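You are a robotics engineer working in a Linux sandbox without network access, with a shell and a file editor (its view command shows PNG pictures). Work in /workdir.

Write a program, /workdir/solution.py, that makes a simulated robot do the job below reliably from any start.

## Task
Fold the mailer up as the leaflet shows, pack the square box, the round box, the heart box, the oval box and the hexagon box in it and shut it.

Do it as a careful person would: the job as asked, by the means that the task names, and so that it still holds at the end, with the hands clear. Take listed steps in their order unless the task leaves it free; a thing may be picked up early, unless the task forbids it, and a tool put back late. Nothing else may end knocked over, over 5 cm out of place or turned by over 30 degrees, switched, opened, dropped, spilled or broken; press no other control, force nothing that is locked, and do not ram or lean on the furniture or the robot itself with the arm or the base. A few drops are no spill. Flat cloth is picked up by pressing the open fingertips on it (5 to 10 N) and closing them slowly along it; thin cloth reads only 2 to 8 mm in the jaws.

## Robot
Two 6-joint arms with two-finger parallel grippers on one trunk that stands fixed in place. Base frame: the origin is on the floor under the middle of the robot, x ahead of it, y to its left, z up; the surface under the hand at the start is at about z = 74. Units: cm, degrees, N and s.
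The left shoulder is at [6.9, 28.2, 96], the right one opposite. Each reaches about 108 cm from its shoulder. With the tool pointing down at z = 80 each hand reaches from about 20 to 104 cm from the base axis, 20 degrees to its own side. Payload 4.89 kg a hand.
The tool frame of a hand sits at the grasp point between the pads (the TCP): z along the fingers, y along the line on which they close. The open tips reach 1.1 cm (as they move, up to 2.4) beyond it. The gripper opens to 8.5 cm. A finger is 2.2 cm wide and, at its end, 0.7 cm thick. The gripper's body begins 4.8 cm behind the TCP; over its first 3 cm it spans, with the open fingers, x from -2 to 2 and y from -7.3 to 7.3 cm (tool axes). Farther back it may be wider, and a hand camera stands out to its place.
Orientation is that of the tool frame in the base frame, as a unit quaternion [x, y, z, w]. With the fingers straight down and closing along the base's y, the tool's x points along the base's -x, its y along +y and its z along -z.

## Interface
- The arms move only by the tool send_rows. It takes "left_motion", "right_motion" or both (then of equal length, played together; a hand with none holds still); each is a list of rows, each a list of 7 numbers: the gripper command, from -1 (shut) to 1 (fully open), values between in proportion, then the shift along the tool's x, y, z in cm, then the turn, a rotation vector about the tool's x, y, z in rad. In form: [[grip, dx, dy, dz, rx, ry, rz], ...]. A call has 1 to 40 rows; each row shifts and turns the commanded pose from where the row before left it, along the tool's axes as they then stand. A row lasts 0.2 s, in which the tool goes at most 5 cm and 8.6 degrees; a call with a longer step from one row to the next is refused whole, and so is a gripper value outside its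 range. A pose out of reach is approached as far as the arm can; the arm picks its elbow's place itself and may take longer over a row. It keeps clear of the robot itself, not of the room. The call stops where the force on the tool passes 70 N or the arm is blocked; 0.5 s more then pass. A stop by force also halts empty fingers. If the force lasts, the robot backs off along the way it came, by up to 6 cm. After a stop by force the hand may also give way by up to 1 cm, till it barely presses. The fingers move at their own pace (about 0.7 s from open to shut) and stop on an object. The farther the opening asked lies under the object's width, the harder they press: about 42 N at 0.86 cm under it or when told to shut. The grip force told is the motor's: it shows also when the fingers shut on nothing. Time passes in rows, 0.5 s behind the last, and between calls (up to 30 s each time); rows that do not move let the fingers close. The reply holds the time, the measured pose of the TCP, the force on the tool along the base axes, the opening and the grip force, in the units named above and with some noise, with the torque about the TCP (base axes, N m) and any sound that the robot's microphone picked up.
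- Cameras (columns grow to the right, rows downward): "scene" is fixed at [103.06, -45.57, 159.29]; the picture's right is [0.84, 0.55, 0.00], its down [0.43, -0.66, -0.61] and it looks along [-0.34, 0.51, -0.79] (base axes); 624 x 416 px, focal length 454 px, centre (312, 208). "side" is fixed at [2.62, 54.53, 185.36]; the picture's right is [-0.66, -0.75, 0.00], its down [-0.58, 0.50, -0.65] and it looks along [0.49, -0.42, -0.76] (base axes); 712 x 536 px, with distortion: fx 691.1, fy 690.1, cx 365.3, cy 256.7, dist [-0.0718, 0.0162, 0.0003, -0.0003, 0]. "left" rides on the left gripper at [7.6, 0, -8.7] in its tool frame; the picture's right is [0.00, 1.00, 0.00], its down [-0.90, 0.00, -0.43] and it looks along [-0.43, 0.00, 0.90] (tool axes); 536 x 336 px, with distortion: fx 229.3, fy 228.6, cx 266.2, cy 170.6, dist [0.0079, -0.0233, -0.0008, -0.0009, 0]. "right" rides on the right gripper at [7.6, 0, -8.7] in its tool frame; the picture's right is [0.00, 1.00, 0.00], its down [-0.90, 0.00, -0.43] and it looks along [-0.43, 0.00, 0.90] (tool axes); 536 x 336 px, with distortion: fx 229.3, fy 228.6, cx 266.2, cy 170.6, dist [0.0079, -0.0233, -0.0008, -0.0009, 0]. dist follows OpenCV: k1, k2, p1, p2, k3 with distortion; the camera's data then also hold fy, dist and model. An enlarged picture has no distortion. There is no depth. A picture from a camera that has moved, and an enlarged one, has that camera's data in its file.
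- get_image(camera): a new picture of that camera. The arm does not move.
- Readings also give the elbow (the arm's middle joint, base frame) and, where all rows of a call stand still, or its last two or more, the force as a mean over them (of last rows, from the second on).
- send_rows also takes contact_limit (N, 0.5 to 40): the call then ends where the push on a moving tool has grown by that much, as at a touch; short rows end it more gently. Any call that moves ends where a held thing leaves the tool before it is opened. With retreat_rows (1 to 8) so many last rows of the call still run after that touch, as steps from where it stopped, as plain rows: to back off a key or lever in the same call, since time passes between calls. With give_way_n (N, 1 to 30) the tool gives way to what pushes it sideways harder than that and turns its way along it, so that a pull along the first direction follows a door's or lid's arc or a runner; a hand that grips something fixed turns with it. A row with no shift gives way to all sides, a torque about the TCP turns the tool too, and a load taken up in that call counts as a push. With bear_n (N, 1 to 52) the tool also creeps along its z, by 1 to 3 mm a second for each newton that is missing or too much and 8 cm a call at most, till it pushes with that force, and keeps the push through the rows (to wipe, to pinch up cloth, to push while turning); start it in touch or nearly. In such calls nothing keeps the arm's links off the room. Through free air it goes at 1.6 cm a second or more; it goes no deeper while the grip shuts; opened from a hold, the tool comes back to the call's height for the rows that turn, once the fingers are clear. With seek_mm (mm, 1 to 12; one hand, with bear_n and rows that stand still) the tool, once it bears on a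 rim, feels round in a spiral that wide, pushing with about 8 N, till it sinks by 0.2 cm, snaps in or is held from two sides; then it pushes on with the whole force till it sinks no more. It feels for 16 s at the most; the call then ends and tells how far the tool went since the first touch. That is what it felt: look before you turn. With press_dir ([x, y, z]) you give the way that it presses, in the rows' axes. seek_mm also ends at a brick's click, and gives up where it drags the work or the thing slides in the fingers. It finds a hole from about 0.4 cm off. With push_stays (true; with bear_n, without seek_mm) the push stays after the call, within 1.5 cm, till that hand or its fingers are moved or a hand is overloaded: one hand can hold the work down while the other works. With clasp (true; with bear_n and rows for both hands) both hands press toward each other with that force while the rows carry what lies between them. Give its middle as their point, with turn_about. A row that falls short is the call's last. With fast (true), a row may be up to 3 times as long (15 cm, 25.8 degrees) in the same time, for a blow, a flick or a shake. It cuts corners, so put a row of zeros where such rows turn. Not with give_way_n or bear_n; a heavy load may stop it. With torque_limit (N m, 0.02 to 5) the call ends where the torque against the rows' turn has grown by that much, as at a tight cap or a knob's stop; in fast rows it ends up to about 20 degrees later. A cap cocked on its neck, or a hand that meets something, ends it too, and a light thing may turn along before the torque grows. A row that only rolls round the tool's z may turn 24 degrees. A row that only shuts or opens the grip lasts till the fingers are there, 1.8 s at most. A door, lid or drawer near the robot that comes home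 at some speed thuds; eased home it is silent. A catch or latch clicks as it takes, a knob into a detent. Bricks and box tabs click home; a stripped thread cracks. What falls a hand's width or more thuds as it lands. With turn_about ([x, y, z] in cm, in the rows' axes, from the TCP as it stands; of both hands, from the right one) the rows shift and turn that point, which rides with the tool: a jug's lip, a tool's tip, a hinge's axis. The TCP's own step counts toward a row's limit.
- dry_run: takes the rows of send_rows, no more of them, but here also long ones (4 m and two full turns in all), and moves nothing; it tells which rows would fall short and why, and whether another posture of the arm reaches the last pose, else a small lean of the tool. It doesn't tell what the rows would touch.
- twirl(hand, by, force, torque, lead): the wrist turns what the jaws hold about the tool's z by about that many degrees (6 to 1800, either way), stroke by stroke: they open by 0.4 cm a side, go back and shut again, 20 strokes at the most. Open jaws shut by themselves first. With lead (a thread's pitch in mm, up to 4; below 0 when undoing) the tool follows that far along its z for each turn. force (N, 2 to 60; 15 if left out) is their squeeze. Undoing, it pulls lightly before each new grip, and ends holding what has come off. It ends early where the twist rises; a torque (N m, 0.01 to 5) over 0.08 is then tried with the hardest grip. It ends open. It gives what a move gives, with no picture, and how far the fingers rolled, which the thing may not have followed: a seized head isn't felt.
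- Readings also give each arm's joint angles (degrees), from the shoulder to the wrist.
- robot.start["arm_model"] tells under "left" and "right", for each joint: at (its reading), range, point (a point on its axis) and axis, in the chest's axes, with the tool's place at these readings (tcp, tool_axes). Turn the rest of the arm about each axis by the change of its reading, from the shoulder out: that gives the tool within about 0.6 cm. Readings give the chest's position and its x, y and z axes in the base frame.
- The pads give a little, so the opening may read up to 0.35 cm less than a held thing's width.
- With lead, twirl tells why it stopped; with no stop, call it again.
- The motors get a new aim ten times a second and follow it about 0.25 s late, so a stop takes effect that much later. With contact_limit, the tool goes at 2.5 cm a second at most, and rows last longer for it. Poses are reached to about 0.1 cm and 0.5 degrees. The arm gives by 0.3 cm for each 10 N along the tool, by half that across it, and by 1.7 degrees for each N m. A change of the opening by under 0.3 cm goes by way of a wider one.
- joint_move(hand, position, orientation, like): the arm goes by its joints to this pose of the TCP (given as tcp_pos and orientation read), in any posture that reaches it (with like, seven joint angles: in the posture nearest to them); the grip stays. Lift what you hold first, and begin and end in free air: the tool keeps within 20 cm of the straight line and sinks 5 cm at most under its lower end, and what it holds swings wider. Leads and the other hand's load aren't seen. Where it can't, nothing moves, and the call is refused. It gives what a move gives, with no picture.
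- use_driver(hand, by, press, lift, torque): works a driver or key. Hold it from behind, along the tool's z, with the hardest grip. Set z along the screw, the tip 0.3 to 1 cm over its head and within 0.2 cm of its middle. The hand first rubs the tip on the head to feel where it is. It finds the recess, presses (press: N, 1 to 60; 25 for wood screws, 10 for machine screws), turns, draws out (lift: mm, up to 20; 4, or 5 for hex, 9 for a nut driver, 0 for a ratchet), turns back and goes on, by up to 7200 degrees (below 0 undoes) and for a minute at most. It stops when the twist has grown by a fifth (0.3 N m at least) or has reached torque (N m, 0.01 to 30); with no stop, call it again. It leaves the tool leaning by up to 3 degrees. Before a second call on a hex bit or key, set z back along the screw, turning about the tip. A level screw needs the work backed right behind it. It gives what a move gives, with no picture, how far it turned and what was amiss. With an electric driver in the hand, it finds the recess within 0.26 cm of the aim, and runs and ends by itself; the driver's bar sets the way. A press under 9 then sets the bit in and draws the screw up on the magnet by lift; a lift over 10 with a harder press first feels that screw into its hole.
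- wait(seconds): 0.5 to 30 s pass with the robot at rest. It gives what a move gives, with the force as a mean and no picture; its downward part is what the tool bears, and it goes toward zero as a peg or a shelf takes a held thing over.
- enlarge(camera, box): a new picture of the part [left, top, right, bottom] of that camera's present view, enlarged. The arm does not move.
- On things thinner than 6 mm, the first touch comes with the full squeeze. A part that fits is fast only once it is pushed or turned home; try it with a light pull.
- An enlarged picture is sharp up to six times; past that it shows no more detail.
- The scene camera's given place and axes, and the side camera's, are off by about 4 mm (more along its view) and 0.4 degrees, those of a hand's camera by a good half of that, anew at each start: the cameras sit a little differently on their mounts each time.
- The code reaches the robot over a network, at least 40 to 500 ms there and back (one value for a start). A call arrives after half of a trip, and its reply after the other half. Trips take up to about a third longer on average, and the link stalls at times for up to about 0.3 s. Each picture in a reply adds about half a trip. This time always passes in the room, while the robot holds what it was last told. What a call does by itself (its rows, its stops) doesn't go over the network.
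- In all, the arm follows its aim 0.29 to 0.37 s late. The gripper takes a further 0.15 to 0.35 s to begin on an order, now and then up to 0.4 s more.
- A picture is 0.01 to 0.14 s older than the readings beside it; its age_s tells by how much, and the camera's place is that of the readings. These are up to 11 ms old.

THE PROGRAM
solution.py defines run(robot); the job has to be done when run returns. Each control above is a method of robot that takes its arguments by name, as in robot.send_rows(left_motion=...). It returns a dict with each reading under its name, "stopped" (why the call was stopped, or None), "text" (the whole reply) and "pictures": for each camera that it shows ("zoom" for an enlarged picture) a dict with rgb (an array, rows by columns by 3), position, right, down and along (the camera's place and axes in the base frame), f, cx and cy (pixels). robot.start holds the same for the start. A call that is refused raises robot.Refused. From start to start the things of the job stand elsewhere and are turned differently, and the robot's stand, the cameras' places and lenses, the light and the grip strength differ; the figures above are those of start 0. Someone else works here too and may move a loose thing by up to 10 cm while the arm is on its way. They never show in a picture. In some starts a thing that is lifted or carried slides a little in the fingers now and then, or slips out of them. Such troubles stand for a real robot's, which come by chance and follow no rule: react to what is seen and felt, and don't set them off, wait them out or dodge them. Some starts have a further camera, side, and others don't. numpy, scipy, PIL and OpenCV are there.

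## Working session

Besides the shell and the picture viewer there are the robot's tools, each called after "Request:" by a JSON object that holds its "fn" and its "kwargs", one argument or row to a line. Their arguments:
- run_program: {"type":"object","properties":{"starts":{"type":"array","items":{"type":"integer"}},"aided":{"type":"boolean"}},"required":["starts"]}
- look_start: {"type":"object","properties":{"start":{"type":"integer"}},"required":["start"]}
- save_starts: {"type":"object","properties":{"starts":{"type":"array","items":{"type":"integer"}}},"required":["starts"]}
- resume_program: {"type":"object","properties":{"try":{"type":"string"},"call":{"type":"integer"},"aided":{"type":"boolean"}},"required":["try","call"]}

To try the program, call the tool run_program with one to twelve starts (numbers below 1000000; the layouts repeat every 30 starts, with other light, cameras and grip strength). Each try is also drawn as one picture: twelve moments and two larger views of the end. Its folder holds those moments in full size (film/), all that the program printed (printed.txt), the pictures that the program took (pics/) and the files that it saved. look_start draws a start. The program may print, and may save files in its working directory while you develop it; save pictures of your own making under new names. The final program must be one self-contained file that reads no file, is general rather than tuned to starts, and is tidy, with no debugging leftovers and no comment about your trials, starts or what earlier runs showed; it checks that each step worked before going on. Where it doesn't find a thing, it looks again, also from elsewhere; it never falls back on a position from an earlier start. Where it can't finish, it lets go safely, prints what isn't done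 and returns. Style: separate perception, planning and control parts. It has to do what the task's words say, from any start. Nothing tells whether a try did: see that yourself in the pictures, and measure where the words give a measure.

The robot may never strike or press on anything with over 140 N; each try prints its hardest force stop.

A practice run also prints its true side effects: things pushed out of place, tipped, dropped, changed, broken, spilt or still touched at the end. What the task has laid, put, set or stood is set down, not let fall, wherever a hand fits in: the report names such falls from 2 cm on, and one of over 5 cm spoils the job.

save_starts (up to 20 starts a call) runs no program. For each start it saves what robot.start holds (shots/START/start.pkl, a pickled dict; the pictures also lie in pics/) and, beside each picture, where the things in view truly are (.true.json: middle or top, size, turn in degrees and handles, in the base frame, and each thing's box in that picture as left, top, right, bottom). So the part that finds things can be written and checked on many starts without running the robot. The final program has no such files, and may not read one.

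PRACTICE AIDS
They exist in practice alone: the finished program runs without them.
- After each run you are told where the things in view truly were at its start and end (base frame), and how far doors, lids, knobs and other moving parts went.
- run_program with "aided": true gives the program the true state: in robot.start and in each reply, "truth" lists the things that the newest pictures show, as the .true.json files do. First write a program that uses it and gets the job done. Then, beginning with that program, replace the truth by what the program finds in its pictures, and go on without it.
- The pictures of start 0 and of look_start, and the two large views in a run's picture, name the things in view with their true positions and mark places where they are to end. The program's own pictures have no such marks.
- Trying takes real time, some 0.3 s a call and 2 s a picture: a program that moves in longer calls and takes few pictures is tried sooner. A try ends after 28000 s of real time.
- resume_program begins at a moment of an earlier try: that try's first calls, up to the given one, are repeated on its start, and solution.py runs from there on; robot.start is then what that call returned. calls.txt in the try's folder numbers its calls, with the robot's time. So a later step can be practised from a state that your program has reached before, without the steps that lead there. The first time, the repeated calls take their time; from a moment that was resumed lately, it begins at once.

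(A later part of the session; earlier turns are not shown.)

```bash
cd /workdir && sed -n 1000,1430p solution.py
```

```text
    def jaws(self, opening):
        return self.move(Pose(opening=opening))

    def grip(self, widest, narrowest):
        """Close in steps on a box, which may turn in the jaws as they do."""
        while widest > narrowest:
            self.jaws(widest - SQUEEZE)
            widest = self.pose.opening
            if widest - self.aim.opening > 0.65 * SQUEEZE:
                return True
        return False

    def pause(self, seconds):
        self.move(Pose(), rest=int(5 * seconds))

    def trim(self):
        """In free air, take out what the tool lacks of its aim."""
        goal = self.aim
        self.move(Pose(), rest=1)
        self.arms.resync(self.name)
        self.move(goal, rest=1)

    def lower(self, pose):
        """Come down gently where nothing should be in the way."""
        if self.move(pose, step=0.5, touch=7):
            raise Blocked('something is in the way of the fingers')

    def press(self, tool, spot, force, level=CARD):
        """Hold the card down at a spot, with no push to any side."""
        self.travel(tool.at((*spot, 6), SHUT))
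        self.lower(tool.at((*spot, level + 1)))
        self.move(tool.at((*spot, level - force / 50)), step=0.7, rest=2)
        for _ in range(4):
            excess = self.force - force * Z
            if abs(excess[2]) < 0.15 * force and np.hypot(*excess[:2]) < 4:
                break
            self.move(Pose(self.aim.place + excess / (50, 50, 33)), rest=2)

    def look(self):
        picture = self.arms.robot.get_image(camera=self.name)['pictures'][self.name]
        return View(self.camera, picture, self.pose.opening > OPEN - 0.3)


def travel_together(goals, height=9):
    arms = next(iter(goals)).arms
    arms.move({hand.name: hand.route(goal, height) for hand, goal in goals.items()}, rest=1)


def pry(hand, tool, hinge, outward, depth, push, angle):
    """Lift a flat panel by the friction of a fingertip on its edge, which leaves a gap under it."""
    def at(r, z):
        return tool.at(hinge + outward * r + Z * z, SHUT)

    def felt():
        return hand.force @ tool.frame.axes @ outward, hand.force[2], tool.point(hand.pose)[2]

    hand.travel(at(depth + 0.7, 5))
    hand.lower(at(depth + 0.7, 1))
    for push in push + np.arange(3) * 2:
        r, z = depth + 0.7, -0.2
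        for _ in range(3):
            hand.move(at(r, z), step=0.5, rest=2)
            _, down, height = felt()
            if down > 3.5 or height < -0.25:
                break
            z -= (6 - down) / 30
        r = depth - 0.3
        for _ in range(6):
            hand.move(at(r, z), step=0.4, rest=2)
            inward, down, height = felt()
            if abs(inward - push) < 2.5 and down < 5.5 and (down > 1.5 or height < -0.1):
                break
            r += np.clip((inward - push) / 28, -0.4, 0.4)
            z += np.clip((down - 4) / 30, -0.15, 0.15) * (height > -0.25)
        arm = depth - 0.5
        hand.move(*[at(r - arm + arm * cosd(a), z + arm * sind(a)) for a in np.linspace(0, angle + 4, 8)[1:]],
                  step=0.7, rest=2)
        caught = felt()[0] > 3
        hand.move(at(depth + 0.5, arm * sind(angle)), at(depth + 0.5, 1), step=1.5)
        hand.move(at(depth + 0.5, 0.2), step=0.4)
        if caught:
            return
    raise Hitch('the edge of the card slips off the fingertip')


def fold(hand, tool, hinge, outward, depth, angle, seconds):
    """Slide under a raised panel, bend it over to an angle and hold it there, so that the crease sets."""
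    def at(r, z):
        return tool.at(hinge + outward * (r - 0.2) + Z * z, SHUT)

    def on_face(a):
        return at((depth - 0.8) * cosd(a) + 0.15 * sind(a), 0.15 + (depth - 0.8) * sind(a) - 0.15 * cosd(a))

    ramp = ((22, 0.2), (35, 0.27 * depth), (45, 0.44 * depth), (55, 0.58 * depth), (70, 0.68 * depth))
    hand.move(*[at(depth * cosd(a) + 0.15 * sind(a), z) for a, z in ramp],
              *map(on_face, np.linspace(90, angle, int(abs(angle - 90) / 8) + 2)), step=0.6)
    hand.pause(seconds + 0.5)
    hand.move(*map(on_face, np.linspace(angle, 90, 4)), at(0.6 * depth, depth - 0.6),
              at(0.6 * depth + 0.5, depth + 2), step=1.5)


# =============================================================================
# The job
# =============================================================================

ENDS = {'near': -1, 'far': 1}
SIDES = [end + ' side' for end in ENDS]
EARS = [f'{end} {row} ear' for row in ('front', 'back') for end in ENDS]
WINGS = [end + ' wing' for end in ENDS]
COVER = ['back wall', 'lid']
TOWARD_ROBOT = -X

# After a hitch, the hinges that a step moves are measured anew.
Step = namedtuple('Step', 'title action hinges')


class Job:
    """The steps of the job, and what is known so far of the things on the table."""

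    def __init__(self, robot):
        self.arms = Arms(robot)
        self.hands = {name: Hand(self.arms, name) for name in HANDS}
        self.table = None
        self.frame = None       # of the mailer
        self.angles = {}        # of its creases; 0 if not named
        self.boxes = {}         # x, y and turn of each box
        self.packed = []
        self.upset = set()      # boxes that are lost or may have fallen over
        self.attempt = 0        # at the present step

    @property
    def lid_hand(self):
        return self.hands['right' if self.frame.mirrored else 'left']

    @property
    def front_hand(self):
        return self.hands['left' if self.frame.mirrored else 'right']

    @property
    def headroom(self):
        """The height at which fingertips pass over the mailer."""
        return 21 if self.angles.get('back wall', 0) > 15 else 9

    def nearer_hand(self, place):
        return self.hands[min(HANDS, key=lambda hand: np.linalg.norm(place - arm_base(hand)))]

    def tool(self, *args, **kwargs):
        return Tool(self.frame, *args, **kwargs)

    def rest_pose(self, hand):
        return Pose(vec(62, 42 * SIDE[hand.name], TABLE + 26), tool_axes(TOWARD_ROBOT), OPEN)

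    def withdraw(self, *hands):
        travel_together({hand: self.rest_pose(hand) for hand in hands or self.hands.values()}, height=20)

    # ---- looking ------------------------------------------------------------

    def view_from(self, hand, place, camera=TOWARD_ROBOT):
        hand.travel(within_reach(hand.name, Pose(vec(*place), tool_axes(camera), OPEN)), rest=1)
        return hand.look()

    def overviews(self):
        """Views of the whole table, a few at a time, from ever other places."""
        for x, y, z in ((70, 28, 40), (80, 38, 32), (60, 18, 45)):
            views = []
            for hand in self.hands.values():
                self.withdraw(*(other for other in self.hands.values() if other is not hand))
                views += [self.view_from(hand, (x, across * SIDE[hand.name], TABLE + z)) for across in (y, y - 24)]
            yield views

    def note_boxes(self, views, least=0.6):
        for name in BOXES:
            score, box = max((find_box(view, name, self.table) for view in views), key=lambda found: found[0])
            known = self.boxes.get(name)
            if score > least and (known is None or np.linalg.norm(box[:2] - known[:2]) > 1.5):
                self.boxes[name] = box

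    def survey(self):
        views = []
        for more in self.overviews():
            views += more
            self.table = TableMap(views)
            self.frame = self.table.find_blank()
            if self.frame is not None:
                self.note_boxes(views, 0.45)
                if len(self.boxes) == len(BOXES):
                    break
        if self.frame is None:
            raise Failure('the mailer is not to be seen')
        self.upset = set(BOXES) - set(self.boxes)
        self.frame = fit_mailer(views, self.frame, {})[0]
        self.table.mark_leaflet(self.frame)
        for hand in self.hands.values():
            hand.table = self.table
        self.calibrate()

    def calibrate(self):
        """Learn how the hand cameras sit from views of the flat blank from several sides."""
        middle, views = self.frame.world(BLANK_MIDDLE), []
        for hand in reversed(self.hands.values()):
            side = SIDE[hand.name]
            for camera, offset in (((-1, 0), (1, 0, 24)), ((0, side), (-2, 6 * side, 22)),
                                   ((-1, side), (-2, 12 * side, 18))):
                views.append(self.view_from(hand, middle + offset, camera))
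            self.withdraw(hand)
        self.frame, _, share = fit_mailer(views, self.frame, {}, calibrate=True)
        if share < 0.7:
            for hand in self.hands.values():
                hand.camera.mount[:] = 0
            raise Hitch('the mailer is not where it was')

    def look_pose(self, hand, shy=0):
        """From here a hand sees the mailer; with `shy`, from farther out, beside the other hand.

        Each new attempt at a step looks from another place, so that a glare does not mislead it again.
        """
        y, camera = (-5 - shy, -Y) if hand is self.front_hand else (21 + shy / 2, Y)
        return within_reach(hand.name, self.tool(camera).at((-3 * (self.attempt % 3), y, 19), OPEN))

    def fit(self, views, hinges=(), guess=None):
        """Update the mailer's frame and these hinges; False if it isn't where it is thought to be."""
        guess = guess or self.frame
        frame, angles, share = fit_mailer(views, guess, self.angles)
        if hinges:
            frame = frame if share > 0.35 else guess
            for name in hinges:
                angles = rough_angles(views, frame, angles, name)
            frame, angles, share = fit_mailer(views, frame, angles, hinges)
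        if share < 0.5:
            return False
        self.frame, self.angles = frame, angles
        return True

    def inspect(self, hinges=()):
        """Look at the mailer with both hands, and search for it if it has gone."""
        searches = self.overviews()
        while True:
            hands = self.front_hand, self.lid_hand
            travel_together({hand: self.look_pose(hand) for hand in hands}, self.headroom)
            views = [hand.look() for hand in hands]
            if self.fit(views, hinges) or self.fit(views, hinges, rough_frame(views, self.frame, self.angles)):
                self.note_boxes(views)
                return
            views = next(searches, None)
            if views is None:
                raise Failure('the mailer is not to be seen')
            self.withdraw()
            self.fit(views, hinges, rough_frame(views, self.frame, self.angles))
            self.note_boxes(views)

    def clamp(self, holder, spot, force, lean=25, toward=None):
        """Hold the mailer down with one hand and make sure with the other that it lies as thought."""
        looker = self.lid_hand if holder is self.front_hand else self.front_hand
        looker.travel(self.look_pose(looker, shy=7))
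        toward = toward or (0, 1 if holder is self.lid_hand else -1)
        holder.press(self.tool(toward, lean), spot, force)
        before, view = self.frame, looker.look()
        if not self.fit([view]) or np.any(np.abs(self.frame.pose - before.pose) > (1, 1, 4)):
            raise Hitch('the mailer has moved')
        self.note_boxes([view])
        if self.boxes_near(self.mailer_area(), 5):
            raise Hitch('a box is in the way')

    # ---- making room --------------------------------------------------------

    def mailer_area(self):
        return self.table.paint(panel_polygons(self.frame, self.angles))

    def boxes_near(self, area, distance):
        room = self.table.distance(area)
        return [name for name, box in self.boxes.items()
                if name not in self.packed and self.table.read(room, box) < distance]

    def settle(self):
        """Have the mailer lie at the work place, with no box close to it."""
        for _ in range(8):
            goal = work_place(self.table, self.frame)
            miss = goal.pose - self.frame.pose
            in_place = np.all(np.abs(miss) < ((2.5, 3, 8) if self.packed else (1.2, 2, 4)))
            swept = swept_area(self.table, self.frame, self.frame if in_place else goal)
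            final = self.table.paint(panel_polygons(self.frame if in_place else goal, self.angles))
            crowd = set() if in_place else set(self.boxes_near(swept, 4.7))
            if self.angles.get('flap', 0) < 60:
                crowd.update(self.boxes_near(final, 5.8))
            if in_place and not crowd:
                return
            for name in sorted(crowd):
                self.move_box(name, swept)
            if not crowd:
                flat = max(self.angles.get(name, 0) for name in SIDES) < 60
                (self.slide_blank if flat else self.slide_tray)(goal)
                self.frame = goal
            self.inspect()
        raise Failure('the mailer does not get to the work place')

    def slide_blank(self, goal):
        """Slide the flat blank over the table, caged between two fingertips."""
        hands = self.front_hand, self.lid_hand
        diagonal = min((-1, 1), key=lambda diagonal: max(
            posture(hand.name, pose).stretch for hand, pose in zip(hands, cage(self.frame, diagonal))))

        def move(frames, z, gap, **options):
            ways = zip(*(cage(frame, diagonal, z, gap) for frame in frames))
            return self.arms.move({hand.name: way for hand, way in zip(hands, ways)}, **options)

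        travel_together(dict(zip(hands, cage(self.frame, diagonal, 5, 0.7))))
        if move([self.frame], 0.8, 0.7, step=0.5, touch=7):
            raise Blocked('something is in the way of the fingers')
        move([self.frame], -0.3, 0.7, step=0.4, rest=1)
        move([self.frame], -0.3, -0.1, step=0.3)
        move(map(goal.at, np.linspace(self.frame.pose, goal.pose, 12)), -0.3, -0.1, step=0.7, swing=2)
        move([goal], -0.1, 0.6, step=0.3)
        move([goal], 8, 0.6)

    def slide_tray(self, goal):
        """Slide the mailer by a side that stands."""
        hand, across = self.front_hand, -1 if self.angles['near side'] > 60 else 1

        def pinch(frame, z, opening=None):
            return Tool(frame, -Y).at((across * (FLOOR_X + 0.15), 0, z), opening)

        self.clear_way(hand)
        hand.travel(pinch(self.frame, 6, 1.9), self.headroom)
        hand.lower(pinch(self.frame, 3.1))
        hand.jaws(SHUT)
        hand.move(*[pinch(goal.at(pose), 3.1) for pose in np.linspace(self.frame.pose, goal.pose, 6)],
                  step=0.6, swing=2)
        hand.jaws(1.5)
        hand.move(pinch(goal, 9))

    # ---- folding ------------------------------------------------------------

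    def raise_sides(self):
        hand = self.front_hand
        self.clamp(self.lid_hand, (0, 5.5), 40)
        for name, outward in zip(SIDES, (-X, X)):
            if self.angles.get(name, 0) < 70:
                hinge = FLOOR_X * outward
                if self.angles.get(name, 0) < 15:
                    pry(hand, self.tool(TOWARD_ROBOT, 8, -Y, lead=-outward), hinge + 2 * Y, outward, 4.1, 14, 42)
                else:
                    hand.travel(self.tool(TOWARD_ROBOT, lead=-outward).at(hinge + 4.8 * outward + 0.5 * Z, SHUT))
                fold(hand, self.tool(TOWARD_ROBOT, 30, -Y, lead=-outward), hinge, outward, 4.1, 160, 8)
                self.angles[name] = 88
                self.angles.update({name.replace('side', row + ' ear'): -20 for row in ('front', 'back')})
        self.inspect(SIDES + EARS)
        if min(self.angles[name] for name in SIDES) < 70:
            raise Hitch('a side does not stand')

    def fold_ear(self, hand, across, along):
        """Swing the ear at one corner round its upright crease."""
        tool, hinge = self.tool(along * Y, 15), vec(9.65 * across, 6.85 * along, 1.9)

        def at(angle, offset=0):
            length = vec(-across * sind(angle), along * cosd(angle), 0)
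            normal = vec(across * cosd(angle), along * sind(angle), 0)
            contact = np.r_[-np.clip(3 * tool.direction(normal)[:2], -1, 1) * (FINGER, 0.85), TIP]
            return tool.at(hinge + 3.7 * length + 0.15 * normal + offset, SHUT, contact)

        hand.travel(at(-55, 4 * Z))
        hand.lower(at(-55))
        hand.move(*map(at, np.linspace(-50, 140, 20)), step=1, rest=20)
        hand.move(*map(at, np.linspace(140, 65, 5)), at(65, 7 * Z), step=1.5)

    def fold_ears(self):
        for row, along, hand, holder, spot, force in (
                ('front', -1, self.front_hand, self.lid_hand, (0, 3), 25),
                ('back', 1, self.lid_hand, self.front_hand, (0, -3), 25)):
            names = {f'{end} {row} ear': across for end, across in ENDS.items()}
            if min(self.angles.get(name, 0) for name in names) < 55:
                self.clamp(holder, spot, force)
            for name, across in names.items():
                if self.angles.get(name, 0) < 55:
                    self.fold_ear(hand, across, along)
                    self.angles[name] = 80
        self.inspect(SIDES + EARS)
        if min(self.angles[name] for name in EARS) < 55:
            raise Hitch('an ear is not folded in')

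    def crease_inner_wall(self):
        """Break the double crease while the front wall still lies flat, so that it rolls over later."""
        hand = self.front_hand
        self.clamp(self.lid_hand, (0, -8.3), 40, lean=35)
        pry(hand, self.tool(-Y, 2, lead=Y), ROLL_Y * Y, -Y, 4.3, 16, 48)

        def at(r, z, lean):
            return self.tool(-Y, lean, lead=Y).at((0, ROLL_Y - r, z))

        hand.move(at(4.2, 0.15, 3), at(3.8, 0.3, 8), at(3, 0.9, 20), at(2, 1.8, 25), at(0.7, 2.9, 25),
                  step=0.5, rest=10)
        hand.move(at(2.2, 2.2, 20), at(5, 2, 0), at(5, 9, 0), step=1.5)
        self.angles.update(FRONT_CREASED)

    def straighten_sides(self):
        hand = self.front_hand
        for outward in (-X, X):
            tool = self.tool(TOWARD_ROBOT, 30, -Y, lead=-outward)
            outside, inside = (tool.at(reach * outward + (0, -1, 2.8), SHUT) for reach in (11, 9))
            hand.travel(outside)
            hand.move(inside, step=0.5, rest=4)
            hand.move(outside)

    def raise_front_wall(self):
        hand = self.front_hand

        def at(r, z, lean):
            return self.tool(-Y, lean, lead=Y).at((0, -FLOOR_Y - r, z), SHUT)

        def round_foot(angle, r):
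            return at(r * cosd(angle), r * sind(angle), 25)

        def round_top(angle):
            return at(0.15 * cosd(angle) - 3.1 * sind(angle), 4.25 + 3.1 * cosd(angle) + 0.15 * sind(angle),
                      25 - angle / 6)

        hand.travel(at(9.45, 1, 0))
        hand.move(at(7.2, 1.1, 25), round_foot(20, 7), round_foot(35, 6.9), step=0.5)
        hand.move(*[round_foot(angle, 6.9) for angle in (45, 60, 75)], round_foot(89, 7), step=0.7, rest=2)
        hand.move(*map(round_top, (15, 30, 45, 60, 70)), step=0.7, rest=15)
        hand.move(round_top(30), round_foot(75, 7.3), round_foot(55, 9), round_foot(50, 14), step=1.5)
        self.angles.update(FRONT_RAISED)

    def roll_front_wall(self):
        """Come down astride the wall and pinch it, which brings its tabs over their slots."""
        hand = self.front_hand

        def astride(y, z, lean, gap, toward=-Y):
            tool = self.tool(TOWARD_ROBOT, lean, toward)
            return tool.at((-5.5, y, z), None, vec(0, -tool.direction(Y)[1].round() * gap / 2, tip_length(gap)))

        hand.travel(astride(-16, 9, 45, 3.4)._replace(opening=3.4))
```

```bash
cd /workdir && sed -n 1430,1850p solution.py
```

```text
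        hand.travel(astride(-16, 9, 45, 3.4)._replace(opening=3.4))
        hand.move(astride(-14, 4.2, 45, 3.4))
        hand.move(*[astride(y, z, lean, 3.4) for y, z, lean in (
            (-10, 4.2, 45), (-7.5, 3.7, 45), (-7.4, 3.4, 30), (-7.35, 3, 15), (-7.35, 2.3, 0))],
            step=0.4, swing=2.5, rest=2)
        self.angles.update(FRONT_SPRUNG)
        hand.move(astride(-7.7, 2.3, 0, 3.4))
        hand.jaws(2.5)
        hand.move(astride(-7.35, 1.2, 15, 2.5, TOWARD_ROBOT), step=0.4, swing=3, rest=2)
        hand.move(astride(-7.35, 1.1, 15, 1.6, TOWARD_ROBOT))
        hand.jaws(SHUT)
        for z in (1.2, 1.6, 2.0):       # tabs that dig into the floor come free as the pinch rises
            hand.move(astride(-7.35, z, 15, 0.95, TOWARD_ROBOT), step=0.2, rest=5)
            if 0.6 < hand.pose.opening < 1.15:
                return
        raise Hitch('the front wall is not rolled over')

    def lock_front_wall(self):
        """Press on the rolled wall and ease the pinch, so that the tabs click home."""
        pincher, presser = self.front_hand, self.lid_hand
        on_top = partial(self.tool(Y, 20).at, opening=SHUT, contact=TIP * Z)
        presser.travel(on_top((6, -6.7, 6)), rest=2)
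        for force, opening in ((42, 0.7), (55, 1.1)):
            for _ in range(4):
                if presser.force[2] < force - 4 and presser.aim.place[2] > TABLE + 3.6:
                    presser.move(raised(presser.aim, (presser.force[2] - force) / 24), step=0.5, rest=2)
            pincher.move(Pose(opening=opening), rest=10)
        presser.move(on_top((6, -6.7, 6)), on_top((6, -3, 10)), step=1.5)
        pincher.jaws(5)
        pincher.move(raised(pincher.aim, 9))

    def fold_front(self):
        if self.angles.get('front wall', 0) < 20 and self.angles.get('inner wall', 0) < 10:
            self.crease_inner_wall()
            self.lid_hand.press(self.tool(Y, 25), (0, 3.5), 30)
        else:
            self.clamp(self.lid_hand, (0, 3.5), 30)
        if self.angles['front wall'] < 80:
            self.straighten_sides()
        if self.angles['front wall'] < 20:
            self.arms.clicks = 0
            self.raise_front_wall()
        self.roll_front_wall()
        self.lock_front_wall()
        self.angles.update({name: 90 for name in SIDES + [end + ' front ear' for end in ENDS]})
        self.inspect(['front wall'])
        if self.arms.clicks < 2 or self.angles['front wall'] < 80:
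            raise Hitch('the tabs have not clicked home')

    def fold_tuck(self):
        """Fold the wings and the flap.  The flap is left a little short: its spring holds the lid shut."""
        hand = self.lid_hand
        self.clamp(self.front_hand, (0, 14), 40, lean=30)
        for name, outward, angle in zip(WINGS, (-X, X), (170, 164)):
            if self.angles.get(name, 0) < 85:
                hinge = LID_X * outward + 17.5 * Y
                if self.angles.get(name, 0) < 15:
                    pry(hand, self.tool(TOWARD_ROBOT, 8, Y, lead=-outward), hinge, outward, TUCK, 14, 45)
                else:
                    hand.travel(self.tool(TOWARD_ROBOT, lead=-outward).at(hinge + 4 * outward + 0.5 * Z, SHUT))
                fold(hand, self.tool(TOWARD_ROBOT, 30, Y, lead=-outward), hinge + 2 * Y, outward, TUCK, angle, 8)
                self.angles[name] = 95
        if self.angles.get('flap', 0) < 60:
            if self.angles.get('flap', 0) < 15:
                pry(hand, self.tool(Y, 2, lead=-Y), FLAP_Y * Y, Y, TUCK, 17, 48)
            else:
                hand.travel(self.tool(Y, 2, lead=-Y).at((0, FLAP_Y + 4, 0.5), SHUT))
            fold(hand, self.tool(Y, 3, lead=-Y), FLAP_Y * Y, Y, TUCK, 138, 4)
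            self.angles['flap'] = 82
        self.inspect(WINGS + ['flap'])
        if min(self.angles[name] for name in WINGS + ['flap']) < 60:
            raise Hitch('the wings and the flap do not stand')

    # ---- packing ------------------------------------------------------------

    def obstacles(self, name):
        others = {other: box for other, box in self.boxes.items() if other != name}
        return Obstacles(self.table, self.frame, self.angles, others)

    def search_box(self, name):
        self.boxes.pop(name, None)
        for views in self.overviews():
            self.note_boxes(views, 0.45)
            if name in self.boxes:
                self.withdraw()
                return
        raise Failure(f'the {name} is not to be seen')

    def examine(self, name):
        """Look at a box from all sides, to see how it lies."""
        for _ in range(3):
            if name not in self.boxes:
                self.search_box(name)
            place = vec(*self.boxes[name][:2], TABLE + self.headroom + 2)
            hand = self.nearer_hand(place)
            self.clear_way(hand)
            views = []
            for pose in poses_around(hand.name, place, self.obstacles(name)):
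                hand.travel(pose, rest=1)
                views.append(hand.look())
            score, body = find_body(views, name, self.table)
            if score < 0.5:
                del self.boxes[name]
                continue
            self.boxes[name] = vec(*body.middle[:2], heading(body.axes[:, 0]))
            if np.linalg.norm((body.middle - place)[:2]) < 4:
                if stands(name, body):
                    self.upset.discard(name)
                return body
        raise Hitch(f'the {name} is not seen clearly')

    def plan_parking(self, name, body, choices, keep_clear):
        obstacles = self.obstacles(name)
        if keep_clear is None:
            keep_clear = self.mailer_area()
        others = {other: box for other, box in self.boxes.items() if other != name}
        for holds in choices:
            for grasp in ranked_grasps(name, body, holds, obstacles)[:12]:
                goal = parking_pose(grasp, self.table, keep_clear, others, obstacles)
                if goal is not None:
                    return grasp, goal, False
        raise Blocked(f'no grasp of the {name} is within reach')

    def plan_move(self, name, keep_clear):
        """A grasp, the pose at which to let go and whether that is in the mailer.

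        A box that cannot go straight into its cell is parked first, as is one that is only in the way.
        """
        box, obstacles = self.boxes[name], self.obstacles(name)
        body = standing(name, box)
        if keep_clear is None:
            for grasp in ranked_grasps(name, body, standing_holds(name, box, (0, -10, 10, -20, 20)), obstacles):
                goal = cell_pose(grasp, name, self.frame, obstacles)
                if goal is not None:
                    return grasp, goal, True
        skews = (0, -20, 20, -40, 40) if BOXES[name].period > 1 else (0,)
        return self.plan_parking(name, body, [standing_holds(name, box, (0, -12, 12, -24, 24)),
                                              standing_holds(name, box, (-50, -42, -30, 0, 30, 42, 50), skews)],
                                 keep_clear)

    def approach(self, name, keep_clear):
        """Hover over a box until it is seen just where the grasp expects it; returns the plan."""
        for _ in range(4):
            if name in self.upset:
                body = self.examine(name)
                if stands(name, body):
                    return self.plan_move(name, keep_clear)
                return self.plan_parking(name, body, [righting_holds(name, body)], keep_clear)
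            expected, least = self.boxes[name], 0.7
            hand = self.hover(self.plan_move(name, keep_clear)[0], OPEN)
            score, box = find_box(hand.look(), name, self.table)
            if score < least:
                score, box = find_box(self.view_from(hand, (*expected[:2], TABLE + 24)), name, self.table)
                least = 0.8
            if score > 0.5:
                self.boxes[name] = box
            else:
                self.search_box(name)
            if score > least and np.linalg.norm(box[:2] - expected[:2]) < 2:
                return self.plan_move(name, keep_clear)
            if score < 0.8:
                self.upset.add(name)
        raise Hitch(f'the {name} is not seen clearly')

    def hover(self, grasp, opening):
        hand = self.hands[grasp.hand]
        self.clear_way(hand)
        pose = backed(grasp.pose, HOVER)._replace(opening=opening)
        hand.travel(pose, height=9 if np.linalg.norm(pose.place - hand.aim.place) > 3 else 0, rest=1)
        return hand

    def clear_way(self, hand):
        other, = (other for other in self.hands.values() if other is not hand)
        if np.linalg.norm(other.aim.place - self.rest_pose(other).place) > 1:
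            self.withdraw(other)

    def move_box(self, name, keep_clear=None):
        """Take a box to its cell, or else to a free spot; True if it went to its cell."""
        try:
            grasp, goal, packing = self.approach(name, keep_clear)
            was_upright = name not in self.upset
            self.upset.add(name)
            hand = self.pick(name, grasp)
        except Blocked:
            if self.angles.get('front wall', 0) < 80 or name not in self.boxes_near(self.mailer_area(), 0.5):
                raise
            self.draw_out(name)
            return False
        self.carry(hand, raised(goal, 5.4))
        if packing and mismatch(hand.look(), self.frame, self.angles, self.table) > 0.03:
            self.carry(hand, within_reach(hand.name, Pose(self.frame.world((0, 0, 17)), goal.axes)))
            goal = self.fit([hand.look()]) and cell_pose(grasp, name, self.frame, self.obstacles(name))
            if not goal:
                raise Hitch('the mailer has moved')
            self.carry(hand, raised(goal, 5.4))
        self.set_down(hand, goal)
        if was_upright:
            self.upset.remove(name)
        shift = goal.axes @ grasp.pose.axes.T
        place = goal.place + shift @ (grasp.foot - grasp.pose.place)
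        self.boxes[name] = vec(*place[:2], self.boxes[name][2] + heading(shift[:, 0]))
        return packing

    def draw_out(self, name):
        """Draw a box out of a corner of the mailer with the fingertips on its top."""
        self.upset.add(name)
        self.withdraw()
        place = self.frame.local([*self.boxes[name][:2], TABLE])
        spot, shift = way_out(self.frame, place, self.obstacles(name))
        side = Y if spot[1] < 0 else -Y
        holder, hand = (self.front_hand, self.lid_hand) if spot[1] < 0 else (self.lid_hand, self.front_hand)
        holder.press(self.tool(-side, 25), spot[:2], 35, spot[2])
        hand.travel(self.tool(side).at(place + 7 * Z, SHUT))
        hand.trim()
        if hand.move(raised(hand.aim, -5), step=0.3, touch=4):
            hand.move(raised(hand.aim, -0.15), rest=2)
            hand.move(Pose(hand.aim.place + self.frame.axes @ shift), step=0.3)
        self.inspect()

    def pick(self, name, grasp):
        hand = self.hover(grasp, grasp.pose.opening)
        hand.move(backed(grasp.pose, 4))
        hand.lower(grasp.pose)
        if not hand.grip(grasp.span, grasp.hold.width - 0.8):
            raise Hitch(f'the {name} is not in the jaws')
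        self.arms.carrying = grasp
        if name in self.boxes_near(self.mailer_area(), 3.5):
            self.carry(hand, raised(grasp.pose, 5.4))
            if mismatch(hand.look(), self.frame, self.angles, self.table) > 0.12:
                raise Hitch('the mailer has come up with the box')
        return hand

    def carry(self, hand, goal):
        start = raised(hand.aim, max(0, goal.place[2] - hand.aim.place[2]))
        hand.move(start, step=1.5)
        hand.move(*route(hand.name, start, goal._replace(opening=None), 0, self.table), step=3, rest=1)
        if not hand.holding:
            raise Hitch('the box has slipped out of the fingers')

    def set_down(self, hand, goal):
        hand.move(raised(goal, -0.4)._replace(opening=None), step=0.3, touch=4)
        if hand.pose.place[2] > goal.place[2] + 1.4:
            raise Hitch('the box does not go all the way down')
        hand.jaws(hand.pose.opening + 0.7)
        self.arms.carrying = None
        hand.move(raised(hand.aim, 7), step=1.5)

    def stands_in_cell(self, name):
        if name in self.upset:
            self.examine(name)
        offset = self.frame.local([*self.boxes[name][:2], 0])[:2] - CELLS[name][:2]
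        return name not in self.upset and np.linalg.norm(offset) < 1

    def pack(self, names):
        """Bring those of the boxes to their cells that are not there yet, and see that all stand well."""
        for name in names:
            if name not in self.packed:
                if not any(self.move_box(name) for _ in range(6)):
                    raise Failure(f'the {name} cannot be brought to its place')
                self.packed.append(name)
        hand = min(self.hands.values(), key=lambda hand: np.linalg.norm(hand.aim.place - self.frame.origin))
        view = self.view_from(hand, self.frame.world((3, 2, 22)))
        if not self.fit([view]):
            raise Hitch('the mailer has moved')
        for name in names:
            score, box = find_box(view, name, self.table, CARD)
            if score > 0.5:
                self.boxes[name] = box
            if score < 0.5 or not self.stands_in_cell(name):
                self.upset.add(name)
        self.packed = [name for name in names if self.stands_in_cell(name)]
        if self.packed != names:
            raise Hitch('a box does not stand in its place')

    # ---- shutting -----------------------------------------------------------

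    def raise_back_wall(self):
        """Lift the lid by its near wing until the back wall stands, and let the crease set."""
        if self.angles.get('back wall', 0) > 30:
            return
        hand = self.lid_hand
        self.clamp(self.front_hand, FREE_CELL, 40, lean=30, toward=(0.4, -1))

        def pinch(wall, lid, back=0, up=0):
            y = FLOOR_Y + WALL * cosd(wall) + 3.63 * cosd(lid) - 2.25 * sind(lid)
            z = CARD / 2 + WALL * sind(wall) + 3.63 * sind(lid) + 2.25 * cosd(lid)
            x, _, along = (self.frame.axes @ turn(X, lid - 43) @ turn(Y, 5) @ tool_axes(-Y)).T
            place = self.frame.world((-8.5, y + back, z + up)) - (TIP - 1) * along
            return Pose(place, np.c_[x, np.cross(along, x), along])

        now = self.angles.get('back wall', 0)
        hand.travel(pinch(now, now, 3.1, 7.6)._replace(opening=2.5))
        hand.move(pinch(now, now, 1.7, 4.1))
        hand.lower(pinch(now, now))
        hand.jaws(SHUT)
        if not 0.1 < hand.pose.opening < 0.7:
            raise Hitch('the wing is not in the jaws')
        self.angles['back wall'] = 44
        hand.move(*[pinch(*angles) for angles in np.linspace((now, now), (96, 60), 13)[1:]],
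                  step=0.5, swing=4, rest=40)
        hand.move(*[pinch(angle, 58) for angle in (80, 65, 50)], step=1, rest=2)
        hand.jaws(2.5)
        hand.pause(0.5)
        self.arms.resync(hand.name)
        self.front_hand.travel(self.look_pose(self.front_hand, shy=7))
        hand.move(*[Pose(hand.aim.place + self.frame.axes @ offset) for offset in ((0, -2.5, 4), (-6, 0, 14))])
        hand.travel(self.tool(TOWARD_ROBOT).at((-14, 18, 26), SHUT), height=20)
        self.inspect(COVER)
        if self.angles['back wall'] <= 30:
            raise Hitch('the back wall does not stay up')
        # The pull on the lid eases the front wall's tabs in their slots; press them home again.
        self.front_hand.press(self.tool(-Y, -15), (0, -5.8), 28, WALL + 0.1)

    def guide_flap(self, y):
        """Set a fingertip on the front wall, its edge at y.  It holds the mailer and leads the flap."""
        guide, tool = self.front_hand, self.tool(-Y, 12, lead=Y)
        guide.move(tool.at((0, y, 5)), step=0.4, rest=1)
        guide.move(tool.at((0, y, 4.1)), step=0.5, rest=2)

    def shut_lid(self):
        """Push the lid over, tuck its flap in behind the front wall and press until the creases have set."""
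        guide, hand = self.front_hand, self.lid_hand
        guide_tool, tool = self.tool(-Y, 12, lead=Y), self.tool(Y, 35, lead=-Y)

        def behind(foot, r, angle, gap=0.15):
            point = (0, FLOOR_Y + r * cosd(angle) + gap * sind(angle), foot + r * sind(angle) - gap * cosd(angle))
            return tool.at(point, SHUT)

        def on_wall(angle, r=9.5):
            return behind(CARD / 2, WALL + r, angle)

        def on_lid(angle, gap=0.15):
            return behind(CARD / 2 + WALL, 9.5, angle, gap)

        def push(*angles):
            for angle in angles:
                hand.move(on_lid(angle), step=0.7, rest=2)
                if hand.force[2] > 20:
                    hand.move(*map(on_lid, np.linspace(angle, 115, 8)), tool.at((0, 12, 22)), step=1)
                    raise Hitch('the lid jams')

        guide.travel(guide_tool.at((0, -6.8, 5.6), SHUT))
        guide.trim()
        self.guide_flap(-6.8)
        hand.travel(tool.at((0, 27, 22), SHUT), height=20)
        hand.move(on_wall(25, 13), rest=2)
        hand.move(on_wall(36, 12.5), on_wall(50, 11.5), *map(on_wall, (65, 78, 90)),
                  *map(on_lid, range(98, 151, 8)), step=1, rest=2)
        push(154, 159)
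        guide.move(guide_tool.at((0, -6.8, 5)), step=0.5)
        self.guide_flap(-5.8)
        push(164, 167, 170)
        guide.move(guide_tool.at((0, -6.2, 4.9)), guide_tool.at((0, -7.5, 5)), guide_tool.at((0, -14, 10)), step=1.5)
        push(173, 176, 178)
        hand.move(on_lid(180, -0.2), step=0.4, rest=2)
        self.arms.robot.wait(seconds=30)
        hand.move(on_lid(175), on_lid(165), step=0.3, rest=2)
        hand.move(tool.at((0, 12, 22)), step=2)
        self.angles.update({'back wall': 88, 'lid': 90, 'flap': 88})
        self.inspect(COVER)
        if self.angles['back wall'] + self.angles['lid'] < 168:
            raise Hitch('the lid does not stay shut')

    # ---- the whole ----------------------------------------------------------

    def steps(self):
        yield Step('find the things', self.survey, None)
        yield Step('raise the sides', self.raise_sides, SIDES + EARS)
        yield Step('fold the ears in', self.fold_ears, SIDES + EARS)
        yield Step('fold the front wall over', self.fold_front, ['front wall'])
        yield Step('fold the wings and the flap', self.fold_tuck, WINGS + ['flap'])
        for count, name in enumerate(BOXES, 1):
            yield Step(f'pack the {name}', partial(self.pack, list(BOXES)[:count]), [])
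        yield Step('raise the back wall', self.raise_back_wall, COVER)
        yield Step('shut the lid', self.shut_lid, COVER)

    def let_go(self):
        """Put down what is held, and lift both hands out of the work."""
        grasp = self.arms.carrying
        if grasp is not None:
            hand = self.hands[grasp.hand]
            hand.pause(0.5)
            with suppress(Hitch):
                if hand.holding:
                    self.carry(hand, raised(grasp.pose, 5.4))
                    self.set_down(hand, grasp.pose)
            self.arms.carrying = None
        for hand in sorted(self.hands.values(), key=lambda hand: hand.force[2]):
            with suppress(Hitch):
                if 0.1 < hand.pose.opening < 6:
                    hand.jaws(hand.pose.opening + 1.5)
                hand.move(raised(hand.aim, max(0, TABLE + 13 - hand.aim.place[2])), step=1.5, rest=2)
            self.arms.resync(hand.name)

    def persist(self, step, tries=5):
        for self.attempt in range(tries):
            try:
                if self.attempt:
                    self.let_go()
                if step.hinges is not None:
                    if self.attempt:
                        self.inspect(step.hinges)
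                    self.settle()
                return step.action()
            except Hitch as hitch:
                print(f'{step.title}: {hitch}')
        raise Failure(f'no success in {tries} tries')


def run(robot):
    job = Job(robot)
    steps = list(job.steps())
    try:
        while steps:
            job.persist(steps[0])
            steps.pop(0)
    except (Failure, robot.Refused) as failure:
        print(f'Stopped: {failure}.  Not done: {", ".join(step.title for step in steps)}.')
        job.let_go()
    with suppress(Hitch):
        job.withdraw()
```

```bash
cd /workdir && ls pics | head -50; ls | head -50; cat runs/069_start92/calls.txt | sed -n 20,60p | cut -c1-200
```

```text
leaf.png
m.png
m2.png
starts0.png
starts12.png
starts18.png
starts6.png
__pycache__
bench.py
build.py
clr.py
dev
mk.py
mont.py
ov.py
pics
runs
shots
solution.py
src
src_bak1
src_bak2
start0
sub.py
tb.py
tmp1.py
tmp2.py
tmp3.py
tv.py
20 48.0 s send_rows
21 48.3 s get_image
22 51.4 s send_rows
23 51.7 s get_image
24 55.8 s send_rows
25 62.0 s send_rows
26 62.4 s get_image
27 65.0 s send_rows
28 66.2 s send_rows
29 68.9 s send_rows
30 71.4 s send_rows
31 73.3 s send_rows
32 76.0 s send_rows
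33 77.6 s send_rows
34 79.3 s send_rows
35 81.0 s send_rows
36 83.3 s send_rows
37 88.1 s send_rows
38 88.5 s get_image
39 89.0 s get_image
40 97.2 s send_rows
41 104.0 s send_rows
42 104.4 s get_image
43 108.7 s send_rows
44 109.0 s get_image
45 113.3 s send_rows
46 113.6 s get_image
47 117.9 s send_rows
48 118.2 s get_image
49 129.0 s send_rows
50 129.4 s get_image
51 133.6 s send_rows
52 134.0 s get_image
53 138.2 s send_rows
54 138.6 s get_image
55 142.9 s send_rows
56 143.2 s get_image
57 150.3 s send_rows
58 151.5 s send_rows
59 154.1 s send_rows
60 155.8 s send_rows
```

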